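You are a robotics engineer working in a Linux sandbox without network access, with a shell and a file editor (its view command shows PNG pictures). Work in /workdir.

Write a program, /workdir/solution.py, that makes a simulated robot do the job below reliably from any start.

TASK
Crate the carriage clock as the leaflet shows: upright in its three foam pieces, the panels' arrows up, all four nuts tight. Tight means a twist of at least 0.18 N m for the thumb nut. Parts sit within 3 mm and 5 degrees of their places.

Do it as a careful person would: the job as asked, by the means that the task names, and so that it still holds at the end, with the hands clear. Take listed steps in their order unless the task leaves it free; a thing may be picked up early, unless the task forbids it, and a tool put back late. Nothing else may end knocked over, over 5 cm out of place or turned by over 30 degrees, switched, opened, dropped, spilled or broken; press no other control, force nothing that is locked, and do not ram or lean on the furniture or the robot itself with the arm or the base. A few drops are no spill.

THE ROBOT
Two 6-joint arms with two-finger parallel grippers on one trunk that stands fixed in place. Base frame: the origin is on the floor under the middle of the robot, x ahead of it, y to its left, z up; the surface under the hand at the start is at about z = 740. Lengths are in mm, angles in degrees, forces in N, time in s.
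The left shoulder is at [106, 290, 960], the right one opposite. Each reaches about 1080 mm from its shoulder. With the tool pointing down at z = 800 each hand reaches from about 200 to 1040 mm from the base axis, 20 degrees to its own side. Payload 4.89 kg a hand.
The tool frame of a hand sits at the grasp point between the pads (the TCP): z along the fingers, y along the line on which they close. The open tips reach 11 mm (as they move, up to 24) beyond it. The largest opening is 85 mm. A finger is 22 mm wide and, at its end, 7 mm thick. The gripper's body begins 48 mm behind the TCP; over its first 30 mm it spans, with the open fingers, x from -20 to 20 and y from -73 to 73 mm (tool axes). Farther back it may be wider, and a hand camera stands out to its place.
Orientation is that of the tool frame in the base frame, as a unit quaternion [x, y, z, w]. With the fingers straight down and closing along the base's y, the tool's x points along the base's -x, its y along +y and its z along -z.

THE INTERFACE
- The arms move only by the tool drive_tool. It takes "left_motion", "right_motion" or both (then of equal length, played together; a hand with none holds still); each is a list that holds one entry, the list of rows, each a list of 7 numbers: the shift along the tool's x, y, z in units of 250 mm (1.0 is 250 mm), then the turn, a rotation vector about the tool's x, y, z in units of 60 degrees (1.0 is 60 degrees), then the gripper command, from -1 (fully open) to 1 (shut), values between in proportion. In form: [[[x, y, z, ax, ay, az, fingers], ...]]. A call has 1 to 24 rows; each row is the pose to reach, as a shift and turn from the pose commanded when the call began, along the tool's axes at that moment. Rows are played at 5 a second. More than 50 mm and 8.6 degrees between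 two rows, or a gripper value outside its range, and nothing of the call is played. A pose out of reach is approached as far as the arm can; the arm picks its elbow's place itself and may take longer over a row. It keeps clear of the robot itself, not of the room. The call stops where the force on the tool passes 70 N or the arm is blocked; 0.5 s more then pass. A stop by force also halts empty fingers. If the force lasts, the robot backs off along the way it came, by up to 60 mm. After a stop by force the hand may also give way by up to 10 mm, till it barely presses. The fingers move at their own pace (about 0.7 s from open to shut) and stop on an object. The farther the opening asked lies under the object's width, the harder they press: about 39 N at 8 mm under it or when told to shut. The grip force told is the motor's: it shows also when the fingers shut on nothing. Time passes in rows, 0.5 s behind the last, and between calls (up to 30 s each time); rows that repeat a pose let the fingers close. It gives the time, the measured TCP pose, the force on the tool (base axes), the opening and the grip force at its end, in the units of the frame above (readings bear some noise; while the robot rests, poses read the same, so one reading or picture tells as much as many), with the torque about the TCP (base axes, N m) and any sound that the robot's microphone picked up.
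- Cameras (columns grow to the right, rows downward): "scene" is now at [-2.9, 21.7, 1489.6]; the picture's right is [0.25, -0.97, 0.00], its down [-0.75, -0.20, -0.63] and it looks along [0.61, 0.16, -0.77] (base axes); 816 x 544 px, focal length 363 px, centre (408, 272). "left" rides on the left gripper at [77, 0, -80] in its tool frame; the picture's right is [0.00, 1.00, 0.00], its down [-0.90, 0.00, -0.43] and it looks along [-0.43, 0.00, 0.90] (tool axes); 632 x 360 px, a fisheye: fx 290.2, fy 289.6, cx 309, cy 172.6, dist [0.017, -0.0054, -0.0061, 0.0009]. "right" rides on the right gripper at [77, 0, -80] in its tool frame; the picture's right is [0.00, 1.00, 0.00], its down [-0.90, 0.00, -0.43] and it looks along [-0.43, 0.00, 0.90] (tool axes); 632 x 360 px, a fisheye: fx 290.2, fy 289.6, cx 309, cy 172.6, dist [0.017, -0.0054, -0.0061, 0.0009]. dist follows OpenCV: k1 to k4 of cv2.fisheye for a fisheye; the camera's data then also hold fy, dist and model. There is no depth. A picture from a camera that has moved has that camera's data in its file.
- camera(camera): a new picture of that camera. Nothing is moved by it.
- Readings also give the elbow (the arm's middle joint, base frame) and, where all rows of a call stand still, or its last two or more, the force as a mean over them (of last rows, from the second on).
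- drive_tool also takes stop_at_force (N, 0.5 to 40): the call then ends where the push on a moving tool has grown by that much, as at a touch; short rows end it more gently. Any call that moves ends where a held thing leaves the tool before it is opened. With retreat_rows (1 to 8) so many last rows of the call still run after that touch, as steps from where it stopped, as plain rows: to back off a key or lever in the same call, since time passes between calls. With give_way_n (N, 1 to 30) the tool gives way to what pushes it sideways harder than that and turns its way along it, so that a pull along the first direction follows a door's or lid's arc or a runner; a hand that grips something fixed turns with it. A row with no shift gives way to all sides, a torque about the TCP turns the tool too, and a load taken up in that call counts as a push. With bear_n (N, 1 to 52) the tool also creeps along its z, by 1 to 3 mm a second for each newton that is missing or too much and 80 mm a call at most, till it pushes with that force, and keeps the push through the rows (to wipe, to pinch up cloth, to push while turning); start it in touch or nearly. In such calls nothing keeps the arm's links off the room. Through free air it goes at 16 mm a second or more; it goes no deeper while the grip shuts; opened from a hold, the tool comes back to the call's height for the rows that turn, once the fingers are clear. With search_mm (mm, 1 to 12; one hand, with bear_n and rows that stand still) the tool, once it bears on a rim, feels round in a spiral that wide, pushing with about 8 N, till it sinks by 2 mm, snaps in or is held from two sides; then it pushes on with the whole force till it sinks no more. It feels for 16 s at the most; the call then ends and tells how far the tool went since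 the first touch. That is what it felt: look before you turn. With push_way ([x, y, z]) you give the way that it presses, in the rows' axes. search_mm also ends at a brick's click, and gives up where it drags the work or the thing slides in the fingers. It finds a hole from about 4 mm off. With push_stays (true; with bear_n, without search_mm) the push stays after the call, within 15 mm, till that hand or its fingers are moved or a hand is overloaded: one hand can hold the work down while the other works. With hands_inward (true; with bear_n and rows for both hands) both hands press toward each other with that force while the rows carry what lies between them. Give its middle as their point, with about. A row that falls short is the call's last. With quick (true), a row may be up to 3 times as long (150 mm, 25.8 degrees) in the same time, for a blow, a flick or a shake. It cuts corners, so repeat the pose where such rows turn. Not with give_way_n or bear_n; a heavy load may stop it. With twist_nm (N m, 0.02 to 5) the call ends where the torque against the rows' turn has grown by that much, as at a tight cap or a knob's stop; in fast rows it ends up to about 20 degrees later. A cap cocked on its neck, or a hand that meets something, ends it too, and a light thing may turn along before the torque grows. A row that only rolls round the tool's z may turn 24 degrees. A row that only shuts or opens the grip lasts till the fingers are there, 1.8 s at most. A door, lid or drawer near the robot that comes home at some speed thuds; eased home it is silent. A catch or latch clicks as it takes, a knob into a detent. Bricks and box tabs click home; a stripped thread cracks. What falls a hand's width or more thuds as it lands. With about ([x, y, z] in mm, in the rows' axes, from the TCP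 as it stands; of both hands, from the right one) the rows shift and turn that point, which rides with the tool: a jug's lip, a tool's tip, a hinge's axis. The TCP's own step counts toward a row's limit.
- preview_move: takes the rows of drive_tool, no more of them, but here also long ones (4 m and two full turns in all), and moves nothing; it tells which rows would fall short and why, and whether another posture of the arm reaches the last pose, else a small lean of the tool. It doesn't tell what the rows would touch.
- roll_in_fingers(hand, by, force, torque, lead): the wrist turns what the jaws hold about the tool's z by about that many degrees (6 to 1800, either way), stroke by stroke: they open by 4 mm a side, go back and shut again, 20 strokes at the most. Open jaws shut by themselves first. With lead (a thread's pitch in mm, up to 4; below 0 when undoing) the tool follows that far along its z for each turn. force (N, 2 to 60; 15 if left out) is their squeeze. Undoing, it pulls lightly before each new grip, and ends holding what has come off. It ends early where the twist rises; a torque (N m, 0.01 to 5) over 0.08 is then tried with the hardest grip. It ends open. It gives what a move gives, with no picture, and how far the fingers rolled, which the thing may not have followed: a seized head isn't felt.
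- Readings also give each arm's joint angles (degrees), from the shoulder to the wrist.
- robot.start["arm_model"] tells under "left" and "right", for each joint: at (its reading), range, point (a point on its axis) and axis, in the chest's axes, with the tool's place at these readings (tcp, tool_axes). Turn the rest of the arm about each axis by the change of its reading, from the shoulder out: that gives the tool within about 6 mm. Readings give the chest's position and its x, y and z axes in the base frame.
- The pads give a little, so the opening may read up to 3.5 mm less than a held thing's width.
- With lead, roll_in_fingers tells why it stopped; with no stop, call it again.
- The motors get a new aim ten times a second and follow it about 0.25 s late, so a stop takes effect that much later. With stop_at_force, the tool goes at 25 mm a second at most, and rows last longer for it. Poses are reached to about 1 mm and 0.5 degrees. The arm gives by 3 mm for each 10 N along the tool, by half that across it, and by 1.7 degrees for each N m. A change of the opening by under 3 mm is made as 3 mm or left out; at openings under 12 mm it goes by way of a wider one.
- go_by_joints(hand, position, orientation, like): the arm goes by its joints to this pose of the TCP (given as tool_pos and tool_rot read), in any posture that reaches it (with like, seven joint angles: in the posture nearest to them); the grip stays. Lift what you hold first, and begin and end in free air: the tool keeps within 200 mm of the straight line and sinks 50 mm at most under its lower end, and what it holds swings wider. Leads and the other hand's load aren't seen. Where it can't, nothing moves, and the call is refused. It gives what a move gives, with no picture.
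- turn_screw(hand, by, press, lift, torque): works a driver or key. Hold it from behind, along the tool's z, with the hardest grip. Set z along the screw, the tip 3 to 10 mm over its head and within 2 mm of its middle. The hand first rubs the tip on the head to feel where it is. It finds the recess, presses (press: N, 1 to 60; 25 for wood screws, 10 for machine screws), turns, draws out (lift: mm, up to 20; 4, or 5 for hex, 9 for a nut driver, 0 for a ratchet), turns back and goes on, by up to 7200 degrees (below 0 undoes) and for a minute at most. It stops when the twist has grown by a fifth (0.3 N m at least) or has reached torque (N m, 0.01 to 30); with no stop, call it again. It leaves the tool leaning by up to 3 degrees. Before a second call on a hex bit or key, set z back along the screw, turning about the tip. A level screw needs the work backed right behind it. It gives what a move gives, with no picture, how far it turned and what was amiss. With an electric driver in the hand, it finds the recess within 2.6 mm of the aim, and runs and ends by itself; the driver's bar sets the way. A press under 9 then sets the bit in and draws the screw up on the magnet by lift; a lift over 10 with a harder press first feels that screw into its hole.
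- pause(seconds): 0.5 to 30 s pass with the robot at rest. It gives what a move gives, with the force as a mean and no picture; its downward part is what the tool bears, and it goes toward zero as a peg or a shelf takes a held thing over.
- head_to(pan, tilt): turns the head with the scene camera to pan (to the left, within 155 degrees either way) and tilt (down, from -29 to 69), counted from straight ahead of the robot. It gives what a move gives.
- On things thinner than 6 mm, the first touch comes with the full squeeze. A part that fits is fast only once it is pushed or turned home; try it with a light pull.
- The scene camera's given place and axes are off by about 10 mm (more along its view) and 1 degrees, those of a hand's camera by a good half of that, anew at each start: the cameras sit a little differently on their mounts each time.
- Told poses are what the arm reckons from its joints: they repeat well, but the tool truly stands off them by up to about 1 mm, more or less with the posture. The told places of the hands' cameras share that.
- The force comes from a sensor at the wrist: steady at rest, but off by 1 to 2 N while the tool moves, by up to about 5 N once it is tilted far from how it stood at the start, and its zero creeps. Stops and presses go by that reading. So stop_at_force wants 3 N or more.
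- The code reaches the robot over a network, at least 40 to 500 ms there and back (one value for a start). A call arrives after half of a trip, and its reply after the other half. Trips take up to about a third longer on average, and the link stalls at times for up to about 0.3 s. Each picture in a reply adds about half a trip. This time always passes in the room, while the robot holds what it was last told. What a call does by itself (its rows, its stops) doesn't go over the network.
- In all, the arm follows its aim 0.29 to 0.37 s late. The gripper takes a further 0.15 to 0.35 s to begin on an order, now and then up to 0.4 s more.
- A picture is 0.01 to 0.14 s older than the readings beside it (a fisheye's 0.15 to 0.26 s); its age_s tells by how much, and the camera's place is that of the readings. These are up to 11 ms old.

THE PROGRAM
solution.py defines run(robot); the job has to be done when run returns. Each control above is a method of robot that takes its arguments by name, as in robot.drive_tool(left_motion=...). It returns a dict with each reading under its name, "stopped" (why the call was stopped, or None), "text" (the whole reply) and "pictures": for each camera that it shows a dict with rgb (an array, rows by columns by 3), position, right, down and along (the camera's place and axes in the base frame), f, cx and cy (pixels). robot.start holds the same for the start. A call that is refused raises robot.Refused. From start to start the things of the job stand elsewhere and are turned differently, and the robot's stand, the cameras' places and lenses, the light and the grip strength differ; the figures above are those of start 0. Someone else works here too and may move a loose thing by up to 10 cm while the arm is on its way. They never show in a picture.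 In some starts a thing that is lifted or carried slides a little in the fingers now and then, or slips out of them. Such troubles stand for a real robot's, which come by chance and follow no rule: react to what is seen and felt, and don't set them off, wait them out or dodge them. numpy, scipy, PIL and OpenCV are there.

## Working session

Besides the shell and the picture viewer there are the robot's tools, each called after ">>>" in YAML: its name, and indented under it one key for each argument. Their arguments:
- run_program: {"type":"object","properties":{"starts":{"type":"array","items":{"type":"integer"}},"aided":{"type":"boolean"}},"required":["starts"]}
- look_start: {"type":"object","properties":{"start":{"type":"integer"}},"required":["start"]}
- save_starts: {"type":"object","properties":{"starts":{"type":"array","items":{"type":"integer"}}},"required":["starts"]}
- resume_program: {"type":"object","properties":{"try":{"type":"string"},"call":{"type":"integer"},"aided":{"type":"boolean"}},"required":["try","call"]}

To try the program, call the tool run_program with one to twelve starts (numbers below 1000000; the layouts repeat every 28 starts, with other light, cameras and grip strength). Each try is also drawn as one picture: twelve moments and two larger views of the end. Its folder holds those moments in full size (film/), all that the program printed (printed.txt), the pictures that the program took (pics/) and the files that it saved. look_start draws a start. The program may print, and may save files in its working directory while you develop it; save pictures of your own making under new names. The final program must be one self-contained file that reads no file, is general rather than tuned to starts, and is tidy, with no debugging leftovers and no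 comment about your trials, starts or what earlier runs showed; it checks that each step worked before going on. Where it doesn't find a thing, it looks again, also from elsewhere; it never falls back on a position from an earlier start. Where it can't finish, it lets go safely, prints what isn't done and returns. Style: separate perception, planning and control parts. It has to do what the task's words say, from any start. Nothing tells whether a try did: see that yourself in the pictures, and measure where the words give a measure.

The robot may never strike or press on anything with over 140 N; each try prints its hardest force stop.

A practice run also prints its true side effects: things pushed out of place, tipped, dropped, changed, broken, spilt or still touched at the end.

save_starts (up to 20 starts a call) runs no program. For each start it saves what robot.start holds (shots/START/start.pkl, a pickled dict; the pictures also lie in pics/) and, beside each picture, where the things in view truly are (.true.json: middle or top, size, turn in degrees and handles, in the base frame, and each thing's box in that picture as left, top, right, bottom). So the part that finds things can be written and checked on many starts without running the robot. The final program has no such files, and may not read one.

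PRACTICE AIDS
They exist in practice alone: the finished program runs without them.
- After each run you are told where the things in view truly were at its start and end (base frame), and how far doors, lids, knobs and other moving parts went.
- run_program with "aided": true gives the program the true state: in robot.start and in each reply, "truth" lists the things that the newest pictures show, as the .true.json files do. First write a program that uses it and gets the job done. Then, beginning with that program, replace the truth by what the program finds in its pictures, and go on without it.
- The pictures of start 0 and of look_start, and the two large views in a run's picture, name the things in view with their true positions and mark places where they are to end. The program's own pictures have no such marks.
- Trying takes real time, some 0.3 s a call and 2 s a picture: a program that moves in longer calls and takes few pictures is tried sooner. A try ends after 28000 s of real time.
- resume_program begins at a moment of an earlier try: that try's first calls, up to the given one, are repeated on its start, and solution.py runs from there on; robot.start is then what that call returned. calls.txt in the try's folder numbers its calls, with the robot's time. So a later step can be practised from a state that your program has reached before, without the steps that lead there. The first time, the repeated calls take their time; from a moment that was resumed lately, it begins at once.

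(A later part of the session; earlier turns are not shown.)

```bash
cd /workdir && cat src/e_*.py src/f_*.py src/g_*.py
```

```text
from d_finding import *


# ======================================================================
# Perception: what is known about the bench
# ======================================================================

BENCH_GRID = (np.arange(300.0, 800, 10), np.arange(-500.0, 700, 10))
LARGE_KINDS = ("base", "cradle", "collar", "pad", "clock", "top", "bar")
SEEN = 0.42                                # the merit of a body that a close view confirms
SEATED = (0.8, 0.8, 0.5, 0.3, 0.3, 1.5)    # the play of a part in the crate
IN_FINGERS = (2, 0.4, 2, 0.5, 3, 0.7)      # and of a held one, in the tool's axes


def spread_in_hand(body, scale=1.0):
    """The covariance of a held body's pose: it can only slide and turn between the pads."""
    back = inv(body.T)
    carry = block_diag(back[:3, :3], back[:3, :3])
    carry[:3, 3:] = np.radians(np.cross(back[:3, 3], back[:3, :3].T).T)
    return carry @ np.diag(np.square(np.multiply(IN_FINGERS, scale))) @ carry.T


class Scene:
    """The bodies on the bench and in the crate, clutter that is none of them, and where the bench is bare."""

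    def __init__(self):
        self.bodies = []
        self.clutter = np.zeros((0, 3))
        self.bare = np.zeros([len(axis) for axis in BENCH_GRID], bool)

    @property
    def base(self):
        return next((body for body in self.bodies if body.kind == "base"), None)

    def loose(self, kind):
        return [body for body in self.bodies if body.kind == kind and not body.sits_on]

    def packed(self, *kinds):
        return [body for body in self.bodies if body.sits_on and (body.kind in kinds or not kinds)]

    def lacking(self, kind):
        return LOOKS[kind].count - sum(body.kind == kind for body in self.bodies)

    def without(self, *bodies):
        return [body for body in self.bodies if body not in bodies]

    def begin(self, views_by_hand):
        """Calibrate the hands' cameras on a first survey, and find what it shows."""
        pads, views = [], sum(views_by_hand, [])
        for own in views_by_hand:
            pads += calibrate_on_fingers(own)
            calibrate_tint(own)
        finder = Finder(views)
        finder.add_missing(self.bodies, LARGE_KINDS, SURE)
        free = {**{view.mount: MOUNT_SPREAD for view in views}, **{body: RESTING for body in self.bodies}}
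        fit(free, views, fixed=pads, arm_spread=ARM_SPREAD, reaches=(4, 3, 2))
        self._find(finder)
        self._map(finder)

    def search(self, views, wanted=None):
        """Bring the loose things up to date with new views; a wanted kind is sought lying anyhow, too."""
        finder = Finder(views)
        for body in [body for body in self.bodies if body.kind != "base" and not body.sits_on]:
            near = best_views(body, views, 4)
            if sum(shown_share(body, view, self.bodies) > 0.4 for view in near) >= 3:
                if finder.settle(body, self.bodies) < LIKELY - 0.1:
                    self.bodies.remove(body)
        self._find(finder)
        if wanted:
            finder.add_missing(self.bodies, [wanted], LIKELY, anyhow=True)
        self.clutter = self._unexplained(self.clutter)

    def _find(self, finder):
        had_base = self.base
        for least in (SURE, LIKELY):
            finder.add_missing(self.bodies, LOOKS, least)
        if self.base and not had_base or not self.packed():
            self._face_robot()

    def _face_robot(self):
        """The base looks the same from four sides: its front is the side that faces the robot."""
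        if self.base:
            off = -90 - yaw_of(self.base.T)
            self.base.T = self.base.T @ pose(rot=rot_z(off - wrap(off, 90)))

    def _unexplained(self, points):
        return points[inside_share(points[:, None], self.bodies, 9.0) == 0]

    def _map(self, finder):
        lengths = np.linalg.norm(finder.lines[:, 1] - finder.lines[:, 0], axis=1)
        points = np.concatenate([np.linspace(*line, int(length / 6) + 2) for line, length in zip(finder.lines, lengths)]
                                + [np.zeros((0, 3))])
        points = self._unexplained(points[points[:, 2] > TABLE_Z + 15])
        self.clutter = points[cKDTree(points).query_ball_point(points, 15, return_length=True) > 9]
        spots = grid_points(*BENCH_GRID, [TABLE_Z])
        hits, seen = np.zeros(len(spots)), np.zeros(len(spots))
        for view in finder.views:
            cells = view.cells(view.project(spots))
            shown = view.clear[cells] & (np.linalg.norm(spots[:, :2] - view.camera[:2, 3], axis=1) < 280)
            shown[shown] = ~hidden(spots[shown], view, self.bodies, fingers=False)
            hits, seen = hits + (view.mask("mat")[cells] & shown), seen + shown
        covered = inside_share(spots[:, None], self.bodies, 10.0) > 0
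        self.bare = ndimage.binary_closing(((hits > 0.6 * seen) | covered).reshape(self.bare.shape))

    def bare_spots(self, radius):
        """Points of the bench that have nothing but the job's things within a radius."""
        room = ndimage.distance_transform_edt(self.bare, sampling=10.0)
        return grid_points(*BENCH_GRID, [TABLE_Z])[room.ravel() > radius]

    def track(self, part, views):
        """Refit a part to close views; tells whether they show it there or nearby."""
        kept = not part.sits_on and set_down(part.kind, part.T[None])[1][0]
        spread = np.minimum(LOOKS[part.kind].spread if kept else (2, 2, 2, 2, 2, 2), 3)
        start, tried = part.T, []
        for width in (0, 1, 4):
            part.T = start
            if width:
                climb(part, views, np.where(spread < 2, spread, spread * width), (1.0, 0.5, 0.25, 0.12), 500)
            fit({part: spread}, views, self.bodies, reaches=(6, 4, 3, 2))
            tried.append((merit(part, views, self.bodies) - 0.02 * width, part.T))
            if tried[-1][0] > 0.7:
                break
        worth, found = max(tried, key=lambda t: t[0])
        part.T = found if worth > SEEN else start
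        note("  track", part.kind, [round(t[0], 2) for t in tried], twist_between(start, found))  # dev
        return worth > SEEN

    def track_load(self, load, view):
        """Refit a held part; tells whether the view shows it in the fingers."""
        start, tried = load.T, []
        slips = grid_points((0, -5, 5, -10, 10), (0, 5, 10), (0, -6, 6, -12, 12, -20, 20))
        pivot = pose((0, 0, tip_reach(view.opening) - 10))
        stack = pivot @ poses(slips[:, [0, 0, 1]] * (1, 0, 1), spin(slips[:, 2:] * (0, 1, 0))) @ inv(pivot) @ start
        votes = edge_votes(load.shape, view.tool @ stack, view, 200)[0]
        for guess in [start, *stack[np.argsort(-votes)[:3]]]:
            load.T = guess
            fit({load: spread_in_hand(load)}, [view], self.bodies, reaches=(10, 6, 3, 2))
            tried.append((merit(load, [view], self.bodies) - 0.04 * bool(tried), load.T))
            if tried[0][0] > 0.72:
                break
        worth, found = max(tried, key=lambda t: t[0])
        load.T = found if worth > SEEN else start
        note("  load", load.kind, [round(t[0], 2) for t in tried], twist_between(pose(), found @ inv(start)))  # dev
        return worth > SEEN

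    def track_crate(self, views, load=None):
        """Refit the base and what is packed on it; tells whether the views show them there or nearby."""
        base, packed = self.base, self.packed()
        crate, others = [base] + packed, self.bodies + ([load] if load else [])
        base.T = flat_pose(*base.T[:2, 3], TABLE_Z, yaw_of(base.T))
        start, tried = [body.T for body in crate], []
        for width in (0, 1, 4):
            for body, T in zip(crate, start):
                body.T = T
            if width:
                climb(base, views, np.multiply((4, 4, 0, 0, 0, 2), width), (1.0, 0.5, 0.25, 0.12), 400,
                      self.packed("post", "top", "bar"))
            free = {base: (2, 2, 0.5, 0.08, 0.08, 1), **{part: SEATED for part in packed}}
            matches = fit(free, views, others, reaches=(5, 3, 2))
            votes = np.concatenate([match.agreement() for match in matches] + [np.zeros(10)])
            tried.append((votes.mean() - 0.02 * width, [body.T for body in crate]))
            if tried[0][0] > 0.58:
                break
        worth, found = max(tried, key=lambda t: t[0])
        for body, T in zip(crate, found if worth > SEEN else start):
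            body.T = T
        note("  crate", [round(t[0], 2) for t in tried], len(votes), twist_between(start[0], found[0]))  # dev
        return worth > SEEN

    def find_crate(self, views):
        """Look for a crate that has been moved far; tells whether it was found."""
        base = self.base
        for found in Finder(views).find("base", 1, self.without(base, *self.packed()), LIKELY - 0.1):
            off = yaw_of(base.T) - yaw_of(found.T)
            base.T = found.T @ pose(rot=rot_z(off - wrap(off, 90)))
            return True
        return False

    def room_for(self, slot):
        """Where in its slot's frame a part fits best: a panel has to meet the grooves of its two posts."""
        posts = self.packed("post")
        if slot.kind != "panel" or len(posts) < 4:
            return pose()
        tops = np.array([apply(inv(slot.T) @ post.T, (0, 0, 55)) for post in posts])
        left, right = sorted(tops[np.argsort(np.abs(tops[:, 1]))[:2]], key=lambda top: top[0])
        return flat_pose(*(left + right)[:2] / 2, 0, math.degrees(math.atan2(*(right - left)[1::-1])))
from e_scene import *


# ======================================================================
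# Planning: what the arms can reach
# ======================================================================

WRIST_BACK, WRIST_RADIUS = 242.0, 60.0


class Chain:
    """The kinematics of one arm, in the base frame."""

    MARGINS = np.array([5.0, 5.0, 14.0, 5.0, 5.0, 6.0])

    def __init__(self, model, chest):
        self.moving = [k for k, (low, high) in enumerate(model["range"]) if low < high]
        self.zero = np.array(model["at"])[self.moving]
        self.low, self.high = np.array(model["range"])[self.moving].T
        self.points = apply(chest, model["point"])[self.moving]
        self.axes = unit(np.array(model["axis"])[self.moving] @ chest[:3, :3].T)
        self.tool = chest @ pose(model["tcp"], np.transpose(model["tool_axes"]))
        self.yaw_signs = np.sign([self.axes[0, 2], -self.axes[5] @ self.tool[:3, 2]])
        self.shoulder = self.points[0]
        self.home = np.array([450.0, self.shoulder[1] / 2, 1000.0])

    def stretch(self, tool):
        """A rough cost of how far out and across the arm has to reach; infinite where it surely can't."""
        distance = np.linalg.norm(tool[:3, 3] - WRIST_BACK * tool[:3, 2] - self.shoulder)
        across = max(0.0, -tool[1, 3] * np.sign(self.shoulder[1]))
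        return math.inf if distance > 950 else (distance / 800) ** 4 + (across / 150) ** 2

    def wrist_points(self, joints):
        """Points along the middle of the wrist's links."""
        tool, points, _ = self.forward(joints)
        points[5] = backed(tool, WRIST_BACK)[:3, 3]
        return points_along(np.stack([points[2:5], points[3:6]], 1), 6).reshape(-1, 3)[3:]

    def forward(self, joints):
        """The tool's pose, and a point and the direction of each joint's axis."""
        turns = spin(self.axes * (joints - self.zero)[:, None])
        T, points, axes = np.eye(4), [], []
        for point, axis, turn in zip(self.points, self.axes, turns):
            points.append(apply(T, point))
            axes.append(T[:3, :3] @ axis)
            T = T @ pose(point - turn @ point, turn)
        return T @ self.tool, np.array(points), np.array(axes)

    def solve(self, target):
        """Joint angles for a tool pose, in the posture of the start; None where it is out of reach."""
        if math.isinf(self.stretch(target)):
            return None
        joints = self.zero.copy()
        joints[5] += self.yaw_signs[1] * wrap(heading_of(target) - heading_of(self.tool))
        for _ in range(25):
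            T, points, axes = self.forward(joints)
            error = np.concatenate([target[:3, 3] - T[:3, 3], 4 * rotvec_of(target[:3, :3] @ T[:3, :3].T)])
            if np.abs(error).max() < 1.0:
                joints[5] = wrap(joints[5])
                inside = (joints > self.low + self.MARGINS) & (joints < self.high - self.MARGINS)
                return joints if inside.all() else None
            J = np.vstack([np.radians(np.cross(axes, T[:3, 3] - points)).T, 4 * axes.T])
            step = np.linalg.solve(J.T @ J + 0.02 * np.eye(6), J.T @ error)
            joints = joints + step * min(1.0, 25.0 / np.abs(step).max())
            joints[2] = max(joints[2], 8.0)
        return None

    def turn_between(self, start, goal):
        """The change of heading that takes the wrist from one pose to another without unwinding."""
        turn = wrap(heading_of(goal) - heading_of(start))
        a, b = self.solve(start), self.solve(goal)
        if a is None or b is None:
            return turn
        by_joints = self.yaw_signs @ (b - a)[[0, 5]]
        return by_joints + wrap(turn - by_joints)


def leg(start, goal, turn, step):
    """Tool poses along a straight line, eased at both ends, with the heading changing by the given turn."""
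    heading, lean, swing = heading_of(start), lean_of(start), lean_of(goal) - lean_of(start)
    way = goal[:3, 3] - start[:3, 3]
    rows = max(np.linalg.norm(way) / step, (abs(turn) + np.linalg.norm(swing)) / 7.5)
    speeds = np.ones(max(1, math.ceil(rows)))
    if rows > 0.3:
        speeds = np.concatenate([[0.4], speeds, [0.4, 0.1]])
    return [tool_pose(start[:3, 3] + share * way, heading + share * turn, lean + share * swing)
            for share in np.cumsum(speeds) / speeds.sum()]
from f_reach import *


# ======================================================================
# Planning: the leaflet's steps, and the ways to hold each part
# ======================================================================

@dataclass(eq=False)
class Slot:
    """A part's place in the base's frame, whose y points away from the robot."""
    kind: str
    T: np.ndarray
    entry: float                  # the height over its seat at which the part begins to slide in
    bias: tuple = (0.0, 0.0)      # where to aim within its play


def leaflet():
    """The places in the leaflet's order; of like ones, those far from the robot come first."""
    corners = [(k, *ROD_XY[k]) for k in (3, 2, 0, 1)]
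    sides = [(0, ROD_OFFSET, 0), (-ROD_OFFSET, 0, 90), (ROD_OFFSET, 0, 90), (0, -ROD_OFFSET, 0)]
    return [Slot("cradle", flat_pose(0, 0, DECK_Z), 10),
            Slot("clock", flat_pose(0, 0, 38), 22),
            Slot("collar", flat_pose(0, 0, 60), 53),
            *[Slot("post", flat_pose(x, y, 81, 90 * k), 146, 0.5 * np.sign((x, y))) for k, x, y in corners],
            *[Slot("panel", flat_pose(x, y, DECK_Z, yaw), 110) for x, y, yaw in sides],
            Slot("pad", flat_pose(0, 0, 114), 22),
            Slot("top", flat_pose(0, 0, 136), 36),
            *[Slot("bar", flat_pose(0, y, 142), 30) for y in (ROD_OFFSET, -ROD_OFFSET)],
            *[Slot("nut", flat_pose(x, y, 154), 18) for _, x, y in corners]]


@dataclass
class Hold:
    """How a kind of part is taken. Foam is held from inside its holes, so that it keeps its shape."""
    width: float          # the opening while it is held
    openings: tuple       # on the way in and out
    top: float            # the height of the face that the fingers reach over
    depths: tuple         # and how far they do
    turns: tuple          # directions of the closing axis
    leans: tuple = (0, 15, 30)
    slides: tuple = (0,)  # along the part, from its middle
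    shallow: tuple = (0,)  # of a leaning hand: toward its own side of the part
    inside: bool = False


QUARTERS, HALVES, ANY_TURN = (0, 90, 180, 270), (0, 180), tuple(range(0, 360, 15))
HOLDS = {
    "cradle": Hold(41, (15,), 34, (17,), QUARTERS, inside=True),
    "collar": Hold(41, (24,), 54, (7,), QUARTERS, inside=True),
    "pad": Hold(77, (58,), 20, (10,), (90, 270), (0, 15), inside=True),
    "clock": Hold(48, (68, 58), 67, (30, 45), QUARTERS, (0, 15, 30, 45), shallow=(0, 10)),
    "post": Hold(30, (48, 38), 55, (19, 35, 50, 66), QUARTERS, (0, 10, 20, 30, 40, 50, 60, 75, 90),
                 shallow=(0, 7, 15)),
    "panel": Hold(6, (22, 14), 109, (19,), HALVES, (0, 10, 20, 30), (0, -20, 20)),
    "top": Hold(18, (36,), 20, (12.5,), HALVES),
    "bar": Hold(24, (42, 32), 12, (10,), HALVES, slides=(0, -25, 25)),
    "nut": Hold(27, (44, 35), NUT_HEIGHT, (10,), ANY_TURN, (0, 15, 30, 45), shallow=(0, 4)),
}


def symmetries(kind):
    """The turns that leave a part looking the same."""
    if kind == "post":
        return [pose(), END_OVER_END]
    turns = {"clock": (0,), "top": (0,), "cradle": QUARTERS, "collar": QUARTERS, "nut": ANY_TURN[::2]}
    return [pose(rot=rot_z(turn)) for turn in turns.get(kind, HALVES)]


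def resting_poses(kind):
    """How a part can be left on the bench, each with a cost: upright, or on its side on the way to that."""
    shape = SHAPES[kind]
    turns = [(0, pose())] + [(0, END_OVER_END)] * (kind == "post")
    if kind in ("post", "clock", "nut"):
        turns += [(14, pose(rot=rot_y(90) @ rot_z(roll))) for roll in (ANY_TURN if kind == "nut" else QUARTERS)]
    turns = [(cost, T @ pose(-shape.centre)) for cost, T in turns]
    return [(cost, shifted(T, -UP * apply(T, shape.hull)[:, 2].min())) for cost, T in turns]


@dataclass(eq=False)
class Grasp:
    """The tool's pose in a part's frame."""
    T: np.ndarray
    lean: float
    cost: float
    plain: bool       # over the part's middle and at the least depth, as fits into the crate


@lru_cache(maxsize=None)
def grasps(kind):
    """The hand may lean about its closing axis, so the pads always lie flat on the part."""
    hold, part, found = HOLDS[kind], Body(kind, pose()), []
    leans = sorted({sign * lean for lean in hold.leans for sign in (1, -1)})
    for lean, depth, slide, shallow in itertools.product(leans, hold.depths, hold.slides, hold.shallow):
        if shallow and abs(lean) < 30:
            continue
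        pad_z = hold.top - depth + 10 * math.cos(math.radians(lean)) + 11 * abs(math.sin(math.radians(lean)))
        pads = tool_pose((slide + shallow * np.sign(lean), 0, pad_z), 0, (0, lean, 0))
        cost = abs(slide) / 15 + shallow / 6 + (lean / 35) ** 2 * (depth == hold.depths[0])
        for turn in hold.turns:
            T = flat_pose(0, 0, 0, turn) @ backed(pads, tip_reach(hold.width) - 10)
            if clearance(hand_shape(hold.openings[-1]), T, [part]) > (-2 if hold.inside else 2.5):
                found.append(Grasp(T, lean, cost, depth == hold.depths[0] and not shallow))
    if kind == "post":
        found += [replace(grasp, T=END_OVER_END @ grasp.T) for grasp in found]
    return found
```

```bash
cd /workdir && cat src/h_*.py src/i_*.py
```

```text
from g_grasps import *


# ======================================================================
# Planning: which hand takes which part, and along what route
# ======================================================================

HOVERS = (95.0, 42.0)       # how far behind a grasp the hand stops to look
HEADROOM = 15.0
MOST_LEAN = 62.0


class Skyline:
    """The height of the bodies over the bench, a little widened."""

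    def __init__(self, bodies, widen=20):
        self.heights = np.full((130, 200), TABLE_Z)
        for body in bodies:
            corners, covered = body.corners, np.zeros(self.heights.shape, np.uint8)
            cv2.fillConvexPoly(covered, cv2.convexHull(np.int32(self._cells(corners)[::-1]).T.copy()), 1)
            self.heights = np.maximum(self.heights, covered * corners[:, 2].max())
        self.heights = ndimage.maximum_filter(self.heights, 2 * (widen // 10) + 1)

    def _cells(self, points):
        return tuple(np.clip(np.rint(points[..., k] / 10).astype(int) + first, 0, size - 1)
                     for k, first, size in ((0, 0, 130), (1, 100, 200)))

    def rise(self, points, floor=TABLE_Z):
        """By how much points have to rise to be over everything."""
        return float((np.maximum(self.heights[self._cells(points)], floor) - points[..., 2]).max())


@dataclass(eq=False)
class Plan:
    """One hand takes a part and puts it into its slot, or, with no slot, upright on the bench."""
    side: str
    part: Body
    grasp: Grasp
    goal: np.ndarray = None     # the part's pose at the end, in the frame of the slot or the base frame
    slot: Slot = None
    opening_in: int = 0
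    opening_out: int = 0

    @property
    def pick(self):
        return self.part.world @ self.grasp.T


def at_height(tool, z):
    return shifted(tool, UP * (z - tool[2, 3]))


def at_most(tool, x):
    return shifted(tool, (min(0.0, x - tool[0, 3]), 0, 0))


def strain(tool):
    """How awkward a tool pose is: best is straight down, with the camera on the robot's side."""
    lean = math.degrees(math.acos(np.clip(-tool[2, 2], -1, 1)))
    return math.inf if lean > MOST_LEAN else (lean / 25) ** 2 + (heading_of(tool) / 90) ** 2


def cheapest(options, judge, limit=math.inf):
    """Of (cost, option) pairs, the one whose cost is least once the judge has added to it."""
    best, chosen = limit, None
    for cost, option in sorted(options, key=lambda pair: pair[0]):
        if cost >= best:
            break
        total = cost + judge(option)
        if total < best:
            best, chosen = total, option
    return best, chosen


class Planner:
    """Chooses grasps and routes for the scene as it is known."""

    def __init__(self, scene, chains):
        self.scene, self.chains = scene, chains
        self._stations = {}

    @property
    def front(self):
        """Behind this x stand leaflets and other tall things: a hand goes there only straight ahead."""
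        return self.scene.base.T[0, 3] if self.scene.base else 550.0

    def within_reach(self, side, tool):
        """A tool pose, drawn toward the arm's own side of the bench until the arm reaches it."""
        chain = self.chains[side]
        way = unit((chain.home - tool[:3, 3]) * (1, 1, 0))
        for distance in range(0, 500, 20):
            if chain.solve(shifted(tool, way * distance)) is not None:
                return shifted(tool, way * distance)
        return None

    @staticmethod
    def clear_height(skyline, tools, load, floor=TABLE_Z):
        """The height of the TCP at which the hand and its load pass over everything in some poses."""
        points = hand_shape(60).points[::5]
        if load:
            points = np.vstack([points, apply(load.T, load.shape.points[::4]), apply(load.T, load.shape.hull)])
        return skyline.rise(place_all(np.array([at_height(tool, 0) for tool in tools]), points), floor) + HEADROOM

    def lifted(self, side, tool, load, skyline):
        """The pose over a tool pose from which the hand can come forward; None if it is out of reach."""
        way = leg(tool, at_most(tool, self.front), 0, 20)
        for floor in (TABLE_Z + 110, TABLE_Z):
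            over = at_height(tool, max(tool[2, 3], self.clear_height(skyline, way, load, floor)))
            if self.chains[side].solve(over) is not None:
                return over
        return None

    def route(self, side, start, goal, load):
        """Waypoints from one tool pose to another: up, forward, across, back and down."""
        chain, skyline = self.chains[side], Skyline(self.scene.bodies)
        if np.linalg.norm((goal - start)[:2, 3]) < 12 and gap(start, goal)[1] < 6:
            return [at_height(goal if goal[2, 3] < start[2, 3] else start, max(start[2, 3], goal[2, 3])), goal]
        first, last = (self.lifted(side, tool, load, skyline) for tool in (start, goal))
        first, last = start if first is None else first, goal if last is None else last
        for front in self.front - np.arange(0, 200, 25):
            a, b = at_most(first, front), at_most(last, front)
            z = self.clear_height(skyline, leg(a, b, chain.turn_between(a, b), 20), load, TABLE_Z + 110)
            a, b = at_height(a, max(z, a[2, 3])), at_height(b, max(z, b[2, 3]))
            if chain.solve(a) is not None and chain.solve(b) is not None:
                break
        points = [start]
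        for point in (at_height(first, a[2, 3]) if first[0, 3] <= front else first, a, b, last, goal):
            if max(gap(points[-1], point)) > 0.5:
                points.append(point)
        return points[1:] or [goal]

    def station(self, side, part, grasp, tools):
        """What it costs to have the hand at a grasp and on the way there, and the opening to have."""
        key = side, part, np.round(tools[0], 2).tobytes()
        if key not in self._stations:
            cost, opening = self.cramp(tools, HOLDS[part.kind], self.scene.without(part))
            if math.isfinite(cost):
                cost += self.stretch(side, tools, Body(part.kind, inv(grasp.T), True), self.scene.without(part))
            self._stations[key] = cost, opening
        return self._stations[key]

    @staticmethod
    def cramp(tools, hold, others):
        """The cost of too little room for the hand, and the opening at which it is least."""
        best = (math.inf, 0)
        for opening in hold.openings:
            hand = hand_shape(opening)
            room = clearance(hand, tools[0], others, 6.0 if hold.inside else min(6.0, (opening - hold.width) / 2))
            if room > -3 and apply(tools[0], hand.hull)[:, 2].min() > TABLE_Z + 0.5:
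                room = min(clearance(hand, tool, others, room) for tool in tools[1:])
                best = min(best, (0.1 * (6 - room) ** 2 + 8 * max(0.0, 1 - room), opening), key=lambda b: b[0])
            if room >= 4:
                break
        return best

    def stretch(self, side, tools, load, others):
        """Infinite where the arm can't get to a grasp and away with the load; else the cost of clutter there."""
        chain = self.chains[side]
        joints = chain.solve(tools[0])
        if joints is None or chain.solve(tools[-1]) is None or self.lifted(side, tools[0], load, Skyline(others)) is None:
            return math.inf
        wrist = chain.wrist_points(joints)
        if Skyline(others, 50).rise(wrist) > -WRIST_RADIUS:
            return math.inf
        clutter = self.scene.clutter[np.linalg.norm(self.scene.clutter - tools[0][:3, 3], axis=1) < 400]
        near_hand = box_distance(apply(inv(tools[0]), clutter), hand_shape(40).solids) < 12
        near_wrist = cKDTree(wrist).query(clutter)[0] < WRIST_RADIUS + 10
        return min((near_hand | near_wrist).sum() / 25, 6.0)

    def judge_pick(self, plan):
        tools = [backed(plan.pick, distance) for distance in (0, 15, *HOVERS[::-1])]
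        cost, plan.opening_in = self.station(plan.side, plan.part, plan.grasp, tools)
        return cost

    def judge_place(self, plan):
        place = (self.scene.base.T @ plan.slot.T if plan.slot else pose()) @ plan.goal @ plan.grasp.T
        tools = [shifted(place, UP * height) for height in (0, 15, 40)]
        cost, plan.opening_out = self.station(plan.side, plan.part, plan.grasp, tools)
        return cost

    def awkward(self, side, tool):
        return strain(tool) + self.chains[side].stretch(tool)

    def picks(self, parts, busy):
        """Every way to take one of some parts in which the hand doesn't lean too far, with a first cost."""
        self._stations = {}
        for side, part in itertools.product(self.chains, parts):
            for grasp in grasps(part.kind):
                cost = grasp.cost + self.awkward(side, part.world @ grasp.T) + 0.7 * (side != busy)
                if math.isfinite(cost):
                    yield cost, Plan(side, part, grasp)

    def straight_in(self, parts, slot, busy):
        """The best way to take one of some parts and put it into a slot, and its cost."""
        options, target = [], self.scene.base.T @ slot.T
        for cost, plan in self.picks(parts, busy):
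            if abs(plan.grasp.lean) <= (0 if slot.kind == "nut" else 30) and plan.grasp.plain:
                for turn in symmetries(slot.kind):
                    more = abs(plan.grasp.lean) / 4 + 1.5 * self.awkward(plan.side, target @ turn @ plan.grasp.T)
                    options.append((cost + more, replace(plan, goal=turn, slot=slot)))

        def judge(plan):
            cost = self.judge_pick(plan)
            return cost + self.judge_place(plan) if math.isfinite(cost) else cost

        return cheapest(options, judge)

    def free_spots(self, part, count=14):
        """Places for a part on the bench, with room round them and in easy reach of both arms, with their costs."""
        radius = np.linalg.norm(part.shape.bounds[1, :2])
        spots = self.scene.bare_spots(radius + 18)
        room = np.min([box_distance(apply(inv(body.world), spots), body.shape.bounds[None])
                       for body in self.scene.without(part)], 0) - radius
        costs = np.linalg.norm((spots[:, :2] - (540, 0)) / (150, 250), axis=1) + 100 / np.clip(room, 1, 70)
        costs[(room < 10) | (spots[:, 0] > self.front + 40)] = np.inf
        chosen = []
        for k in np.argsort(costs)[:np.isfinite(costs).sum()]:
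            if len(chosen) < count and all(np.linalg.norm(spots[k] - spots[j]) > 35 for j in chosen):
                chosen.append(k)
        return [(costs[k], spots[k]) for k in chosen]

    def put_down(self, plan, spots):
        """The best place to stand a part that is taken as planned, and its cost."""
        options = []
        for extra, rest in resting_poses(plan.part.kind):
            if math.isfinite(strain(rest @ plan.grasp.T)):
                for (cost, spot), yaw in itertools.product(spots, range(0, 360, 30)):
                    goal = flat_pose(*spot, yaw) @ rest
                    cost += extra + self.awkward(plan.side, goal @ plan.grasp.T)
                    options.append((cost, replace(plan, goal=goal, slot=None)))

        def judge(option):
            others = self.scene.without(plan.part)
            return self.judge_place(option) if clearance(plan.part.shape, option.goal, others) > 10 else math.inf

        return cheapest(options, judge)

    def by_way_of_bench(self, parts, busy):
        """The best way to stand one of some parts on the bench, to be taken anew, and its cost."""
        whole, spots = {}, {part: self.free_spots(part) for part in parts}
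        parts = [part for part in parts if spots[part]]

        def least_to_come(plan):
            return (plan.grasp.lean / 25) ** 2 + spots[plan.part][0][0]

        def judge(plan):
            cost = self.judge_pick(plan)
            if math.isfinite(cost):
                more, whole[plan] = self.put_down(plan, spots[plan.part])
                cost += more - least_to_come(plan)
            return cost

        cost, plan = cheapest([(cost + least_to_come(plan), plan) for cost, plan in self.picks(parts, busy)], judge)
        return cost, whole.get(plan)

    def next_move(self, parts, slot, busy):
        """A plan that brings one of some parts into a slot, or nearer to it; None if there is none."""
        cost, plan = self.straight_in([part for part in parts if abs(part.world[2, 2]) > 0.96], slot, busy)
        if cost > 20 and slot.kind != "panel":
            other_cost, other = self.by_way_of_bench(parts, busy)
            if other_cost + 10 < cost:
                cost, plan = other_cost, other
        self.cost = cost  # dev
        return plan

    def in_the_way(self):
        """The loose parts that lie in or on the base."""
        inside = Body("room", self.scene.base.T, shape=Shape([block(166, 166, DECK_Z - 4, ROD_TOP_Z)]))
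        return [part for part in self.scene.bodies if part.kind in HOLDS and not part.sits_on
                and clearance(part.shape, part.T, [inside]) < 3]
from h_planner import *


# ======================================================================
# Control: the arms
# ======================================================================

ROWS_PER_CALL = 20


class Link:
    """The robot's calls, and its newest readings."""

    def __init__(self, robot):
        self.robot = robot
        self.readings = dict(robot.start)

    def call(self, name, **arguments):
        reply = getattr(self.robot, name)(**arguments)
        self.readings.update(reply)
        return reply

    def drive(self, paths, **options):
        """Play a list of tool poses for one arm or each of both; tells why it stopped early, if it did."""
        count = max(map(len, paths.values()))
        for part in np.array_split(np.arange(count), -(-count // ROWS_PER_CALL)):
            motions = {f"{arm.side}_motion": [arm.rows([path[min(k, len(path) - 1)] for k in part])]
                       for arm, path in paths.items()}
            stopped = self.call("drive_tool", **motions, **options)["stopped"]
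            if stopped:
                return stopped
        return None


class Arm:
    """One arm with its gripper and camera."""

    def __init__(self, link, side):
        self.link, self.side = link, side
        start = link.readings
        self.chain = Chain(start["arm_model"][side], pose(start["chest position"], np.transpose(start["chest axes"])))
        self.mount = Mount()
        self.grip = -1.0
        self.load = None

    def reading(self, name):
        return self.link.readings[f"{self.side}_{name}"]

    @property
    def tool(self):
        return pose(self.reading("tool_pos"), Rotation.from_quat(self.reading("tool_rot")).as_matrix())

    @property
    def opening(self):
        return float(self.reading("grip_width"))

    def rows(self, path):
        """Rows for drive_tool; a step that is too long for one row is cut short, and made up by the next."""
        rows, last = [], self.tool
        for goal in path:
            distance, angle = gap(last, goal)
            last = blend(last, goal, 1 / max(1.0, distance / 49.5, angle / 8.5))
            step = inv(self.tool) @ last
            rows.append([*map(float, step[:3, 3] / 250), *map(float, rotvec_of(step) / 60), self.grip])
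        return rows

    def legs(self, waypoints, step=44.0):
        return [leg(start, goal, self.chain.turn_between(start, goal), step)
                for start, goal in zip([self.tool, *waypoints], waypoints)]

    def move(self, *waypoints, step=44.0, **options):
        """Move along straight legs, as many of them in a call as fit."""
        legs = self.legs(waypoints, step)
        while legs:
            path = legs.pop(0)
            while legs and len(path) + len(legs[0]) <= ROWS_PER_CALL:
                path += legs.pop(0)
            stopped = self.link.drive({self: path}, **options)
            if stopped:
                return stopped
        return None

    def touch(self, *stretches, force=4.0):
        """Move along stretches (goal, mm a row) until the last goal or a touch."""
        path = [self.tool]
        for goal, step in stretches:
            start, (distance, angle) = path[-1], gap(path[-1], goal)
            count = max(1, math.ceil(distance / step), math.ceil(angle / 6))
            path += [blend(start, goal, k / count) for k in range(1, count + 1)]
        return self.link.drive({self: path[1:]}, stop_at_force=force)

    def rise(self, height, step=20.0):
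        return self.move(shifted(self.tool, UP * height), step=step)

    def feel_in(self, width, force=8.0):
        """Bear down on a rim and feel round for the hole; tells how far the tool sank."""
        start = self.tool
        way = [float(value) for value in -start[2, :3]]
        self.link.drive({self: [start] * 2}, bear_n=force, search_mm=width, push_way=way)
        return start[2, 3] - self.tool[2, 3]

    def ask_opening(self, opening):
        """Set the opening that the fingers take with the next move."""
        self.grip = float(np.clip(1 - 2 * opening / 85.0, -1, 1))

    def set_opening(self, opening):
        self.ask_opening(opening)
        if self.link.drive({self: [self.tool] * 2}):
            self.link.drive({self: [self.tool] * 2})

    def roll(self, angle, pitch, torque):
        reply = self.link.call("roll_in_fingers", hand=self.side, by=angle, lead=pitch, torque=torque)
        self.ask_opening(self.opening)
        return reply

    def look(self):
        picture = self.link.call("camera", camera=self.side)["pictures"][self.side]
        return View(picture, self.mount, self.tool, self.opening)
```

```bash
cd /workdir && cat src/j_*.py
```

```text
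from i_control import *


# ======================================================================
# Control: the job
# ======================================================================

PARKED = {"left": tool_pose((400, 700, 1080)), "right": tool_pose((400, -700, 1080))}
SURVEY_ROWS = ((400, 5), (510, 20), (640, 15), (780, 0))     # x and lean of the tool
SURVEY_Z, SURVEY_APART = 1060.0, 560.0
THREAD_PITCH, NUT_TORQUE = 1.0, 0.3


class Setback(Exception):
    """A step that did not work; with a place, things there have to be looked for anew."""

    def __init__(self, reason, place=None):
        super().__init__(reason)
        self.place = place


class Unfinished(Exception):
    """A step that did not work in several attempts."""


class Job:
    """Packs the crate, one hand at a time."""

    def __init__(self, robot):
        self.link = Link(robot)
        self.arms = {side: Arm(self.link, side) for side in PARKED}
        self.scene = Scene()
        self.planner = Planner(self.scene, {side: arm.chain for side, arm in self.arms.items()})
        self.to_do = leaflet()
        self.arm = None         # the one at work
        self.surveys = 0

    def run(self):
        self.scene.begin(self.survey())
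        self.search_bench("base")
        self.search_bench("post", rounds=1)
        while self.to_do:
            self.pack(self.to_do[0])
            self.to_do.pop(0)

    def finish(self):
        """Let go of what is held, and take the hands clear."""
        if self.arm and self.arm.load:
            self.put_back()
        self.park()

    # ---------------------------------------------------------------- moving about

    def park(self):
        if self.arm:
            arm, self.arm = self.arm, None
            arm.move(*self.planner.route(arm.side, arm.tool, PARKED[arm.side], None))

    def work_with(self, side):
        """Bring one arm to work with the other out of its way, and let it see for itself where the crate is."""
        if self.arm is not self.arms[side]:
            self.park()
            self.arm = self.arms[side]
            self.travel(self.planner.within_reach(side, tool_pose(self.scene.base.T[:3, 3] + (-40, 0, 230))))
            self.see_crate()

    def travel(self, goal):
        arm = self.arm
        for _ in range(3):
            stopped = arm.move(*self.planner.route(arm.side, arm.tool, goal, arm.load))
            if not stopped:
                return
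            if arm.load:
                self.see_load()
            if "held thing" not in stopped:
                break
        raise Setback(f"the way was blocked ({stopped})", arm.tool[:3, 3])

    # ---------------------------------------------------------------- looking

    def survey(self):
        """Both hands take pictures all over the bench, each time from other places."""
        self.park()
        shift, heading = ((0, 0), (-100, 50), (50, -50))[self.surveys % 3]
        self.surveys += 1
        views = {arm: [] for arm in self.arms.values()}
        for column, y in enumerate((600, 390, 180)):
            for x, lean in SURVEY_ROWS[::-1 if column % 2 else 1]:
                paths = {}
                for arm, offset, sign in zip(views, (0, -SURVEY_APART), (1, -1)):
                    tool = tool_pose((x, y + offset + shift, SURVEY_Z), sign * heading, (0, lean, 0))
                    paths[arm] = arm.legs([self.planner.within_reach(arm.side, tool)])[0]
                self.link.drive(paths)
                for arm in views:
                    views[arm].append(arm.look())
        self.link.drive({arm: arm.legs([PARKED[arm.side]])[0] for arm in views})
        return list(views.values())

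    def search_bench(self, kind, rounds=3):
        """Survey the bench anew while things of a kind are missing."""
        for _ in range(rounds):
            if self.scene.lacking(kind):
                self.scene.search(sum(self.survey(), []), kind if kind != "base" else None)
        if not self.scene.base:
            raise Unfinished("the crate's base was not found")

    def look_around(self, place):
        """Pictures of a place from several sides."""
        views = []
        for heading, back, z in ((0, -50, 1010), (-80, 50, 1000), (-40, 90, 1020), (0, 40, 970), (40, 90, 1020), (80, 50, 1000)):
            tool = at_height(tool_pose(place, heading) @ pose((back, 0, 0)), z + 70 * bool(self.arm.load))
            self.travel(self.planner.within_reach(self.arm.side, at_most(tool, self.planner.front)))
            views.append(self.arm.look())
        return views

    def see_crate(self, view=None):
        """Find out where the crate stands; tells whether one view was enough."""
        if self.scene.track_crate([view or self.arm.look()], self.arm.load):
            return True
        views = self.look_around(self.scene.base.T[:3, 3])
        if not self.scene.track_crate(views, self.arm.load) and not self.scene.find_crate(views):
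            raise Setback("the crate is not where it was")
        return False

    def see_load(self):
        """Find out how the held part lies in the fingers."""
        arm, hold = self.arm, HOLDS[self.arm.load.kind]
        view = arm.look()
        seen = self.scene.track_load(arm.load, view)
        if not (seen if hold.inside else abs(arm.opening - hold.width) < 4):
            kind, arm.load = arm.load.kind, None
            arm.set_opening(hold.openings[0])
            raise Setback(f"the {kind} left the fingers", arm.tool[:3, 3])
        return view

    # ---------------------------------------------------------------- handling

    def fetch(self, plan):
        """Go to a part, look at it closely, and lift it."""
        self.work_with(plan.side)
        arm, part, hold = self.arm, plan.part, HOLDS[plan.part.kind]
        arm.ask_opening(plan.opening_in)
        self.travel(backed(plan.pick, HOVERS[0]))
        views = []
        for hover in HOVERS:
            planned = plan.pick
            if views and arm.touch((backed(planned, hover), 40)):
                self.draw_back(f"something lies over the {part.kind}", part)
            views.append(arm.look())
            if not self.scene.track(part, views):
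                self.draw_back(f"the {part.kind} is not where it was", part)
            if max(gap(planned, plan.pick)) > 6:
                self.draw_back(f"the {part.kind} lies otherwise than planned", None)
        arm.touch((backed(plan.pick, 30), 6), (backed(plan.pick, 12), 20), (plan.pick, 3))
        short = (inv(plan.pick) @ arm.tool)[:3, 3]
        note("  short", short)  # dev
        if np.linalg.norm(short) > 4:
            self.draw_back(f"the fingers did not get to the {part.kind}", part)
        arm.set_opening(hold.width if hold.inside else 0)
        if abs(arm.opening - hold.width) > 4:
            arm.set_opening(plan.opening_in)
            self.draw_back(f"the fingers did not close on the {part.kind}", part)
        self.scene.bodies.remove(part)
        self.taken_from = arm.tool
        arm.load = Body(part.kind, inv(plan.grasp.T @ pose(short * (1, 0, 1))), True)
        arm.touch((shifted(arm.tool, UP * 32), 8), force=25)
        self.see_load()

    def draw_back(self, reason, part):
        """Take the open hand away from a part, which is then looked for anew."""
        distance = HOVERS[0] - np.linalg.norm(self.arm.tool[:3, 3] - part.centre) if part else 0
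        self.arm.move(backed(self.arm.tool, np.clip(distance + 30, 5, 60)), step=15)
        raise Setback(reason, part and part.centre)

    def let_go(self, opening):
        """Open the hand and lift it off; gives the part as a body of the scene."""
        arm = self.arm
        part = Body(arm.load.kind, arm.tool @ arm.load.T)
        arm.set_opening(opening)
        arm.load = None
        self.scene.bodies.append(part)
        arm.move(shifted(arm.tool, UP * 25), shifted(arm.tool, UP * 60), step=15)
        return part

    def stand_on_bench(self, plan):
        arm = self.arm
        self.travel(shifted(plan.goal @ inv(arm.load.T), UP * 25))
        self.see_load()
        goal = plan.goal @ inv(arm.load.T)
        arm.touch((shifted(goal, UP * 10), 5), (shifted(goal, -UP * 6), 1.5), force=3)
        note("  stands", (arm.tool - goal)[:3, 3])  # dev
        part = self.let_go(plan.opening_out)
        part.T = plan.goal

    def put_back(self):
        """Return the held part to where it was taken."""
        arm = self.arm
        arm.move(*self.planner.route(arm.side, arm.tool, shifted(self.taken_from, UP * 35), arm.load))
        arm.touch((self.taken_from, 3))
        return self.let_go(HOLDS[arm.load.kind].openings[-1])

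    def aim(self, plan):
        """The tool's pose when the held part is in its slot."""
        slot = plan.slot
        return self.scene.base.T @ shifted(slot.T, (*slot.bias, 0)) @ self.scene.room_for(slot) @ plan.goal @ inv(self.arm.load.T)

    def line_up(self, plan):
        """Bring the held part just over its slot, by pictures that show both."""
        arm, entry = self.arm, plan.slot.entry
        for height, then in ((22, 12), (12, 6), (6, 6)):
            view = self.see_load()
            if plan.slot.kind != "top" and not self.see_crate(view):
                self.travel(shifted(self.aim(plan), UP * (entry + 22)))
                continue
            goal = shifted(self.aim(plan), UP * (entry + then))
            off = np.linalg.norm((goal - arm.tool)[:2, 3]) + gap(goal, arm.tool)[1]
            note("  off", off)  # dev
            if height < 22 and off < 0.8:
                return
            arm.move(shifted(goal, UP * 8), goal, step=10)

    def slide_in(self, plan):
        """Lower the held part into its slot, feeling for the way where it sticks; tells whether it got in."""
        arm, slot, goal = self.arm, plan.slot, self.aim(plan)
        soft = HOLDS[slot.kind].inside
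        enough = 10.0 if slot.kind == "nut" else 4.0
        for attempt in range(4):
            height = arm.tool[2, 3] - goal[2, 3]
            levels = [(slot.entry + 3, 4), (slot.entry - 6, 2), (11, 40), (-1 if soft else -2.5, 2)]
            arm.touch(*[(shifted(goal, UP * z), step) for z, step in levels if z < min(height, slot.entry + 4)],
                      force=4 + 2 * min(attempt, 1))
            height = arm.tool[2, 3] - goal[2, 3]
            note("  height", height)  # dev
            if height < enough or soft:
                return height < enough
            if arm.feel_in(2 + attempt) < 2 and attempt:
                return False
            goal = at_height(arm.tool, goal[2, 3])
            if arm.tool[2, 3] - goal[2, 3] < enough:
                return True
        return False

    def insert(self, plan):
        arm, slot = self.arm, plan.slot
        self.travel(shifted(self.aim(plan), UP * (slot.entry + 22)))
        for _ in range(3):
            self.line_up(plan)
            if self.slide_in(plan):
                return
            self.see_load()
            arm.touch((at_height(arm.tool, self.aim(plan)[2, 3] + slot.entry + 22), 40), force=25)
        raise Setback(f"the {slot.kind} did not go in")

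    def run_down(self, slot):
        """Turn a nut that sits on its rod until it is tight."""
        arm = self.arm
        for _ in range(5):
            reply = arm.roll(1080, THREAD_PITCH, NUT_TORQUE)
            note(reply["text"][-700:])  # dev
            if reply["stopped"]:
                return

    def check(self, part, slot):
        """Look whether a part that was let go sits in its slot."""
        scene = self.scene
        part.T, part.sits_on = slot.T, scene.base
        view = self.arm.look()
        scene.track_crate([view])
        seen = scene.track(part, [view])
        off = twist_between(slot.T, part.T)
        note("  result", slot.kind, off)  # dev
        if seen and np.linalg.norm(off[:3]) < 3 and np.linalg.norm(off[3:]) < 4:
            part.T = slot.T @ flat_pose(*off[:2], 0, off[5])
            scene.track_crate([view])
            off = twist_between(slot.T, part.T)
            note("  seated", slot.kind, off)  # dev
            if slot.kind not in ("cradle", "collar") or np.abs(off[:2]).max() + abs(off[5]) < 1.5:
                return
        part.T, part.sits_on = part.world, None
        raise Setback(f"the {slot.kind} does not sit right", None if seen else part.centre)

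    def pack(self, slot):
        """Fill one slot, with as many attempts as are sensible."""
        scene = self.scene
        for _ in range(10):
            try:
                if not scene.loose(slot.kind):
                    self.search_bench(slot.kind, rounds=1)
                side = self.arm and self.arm.side
                intruders = [part for part in self.planner.in_the_way() if part.kind != slot.kind]
                plan = intruders and self.planner.by_way_of_bench(intruders, side)[1]
                plan = plan or self.planner.next_move(scene.loose(slot.kind), slot, side)
                if not plan:
                    raise Setback(f"no way was found to take the {slot.kind}")
                self.fetch(plan)
                if not plan.slot:
                    self.stand_on_bench(plan)
                    continue
                self.insert(plan)
                if slot.kind == "nut":
                    self.run_down(slot)
                return self.check(self.let_go(plan.opening_out), slot)
            except Setback as setback:
                print(f"{slot.kind}: {setback}")
                self.recover(setback, slot.kind)
        raise Unfinished(f"the {slot.kind} could not be put in")

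    def recover(self, setback, kind):
        if self.arm and self.arm.load:
            self.put_back()
        if self.arm and setback.place is not None:
            try:
                self.scene.search(self.look_around(setback.place), kind)
            except Setback as another:
                print(another)


def run(robot):
    job = Job(robot)
    try:
        job.run()
    except (Unfinished, robot.Refused) as trouble:
        print(f"Stopped: {trouble}.")
    job.finish()
    print("Not done: " + ", ".join(slot.kind for slot in job.to_do) if job.to_do else "The clock is crated.")
```

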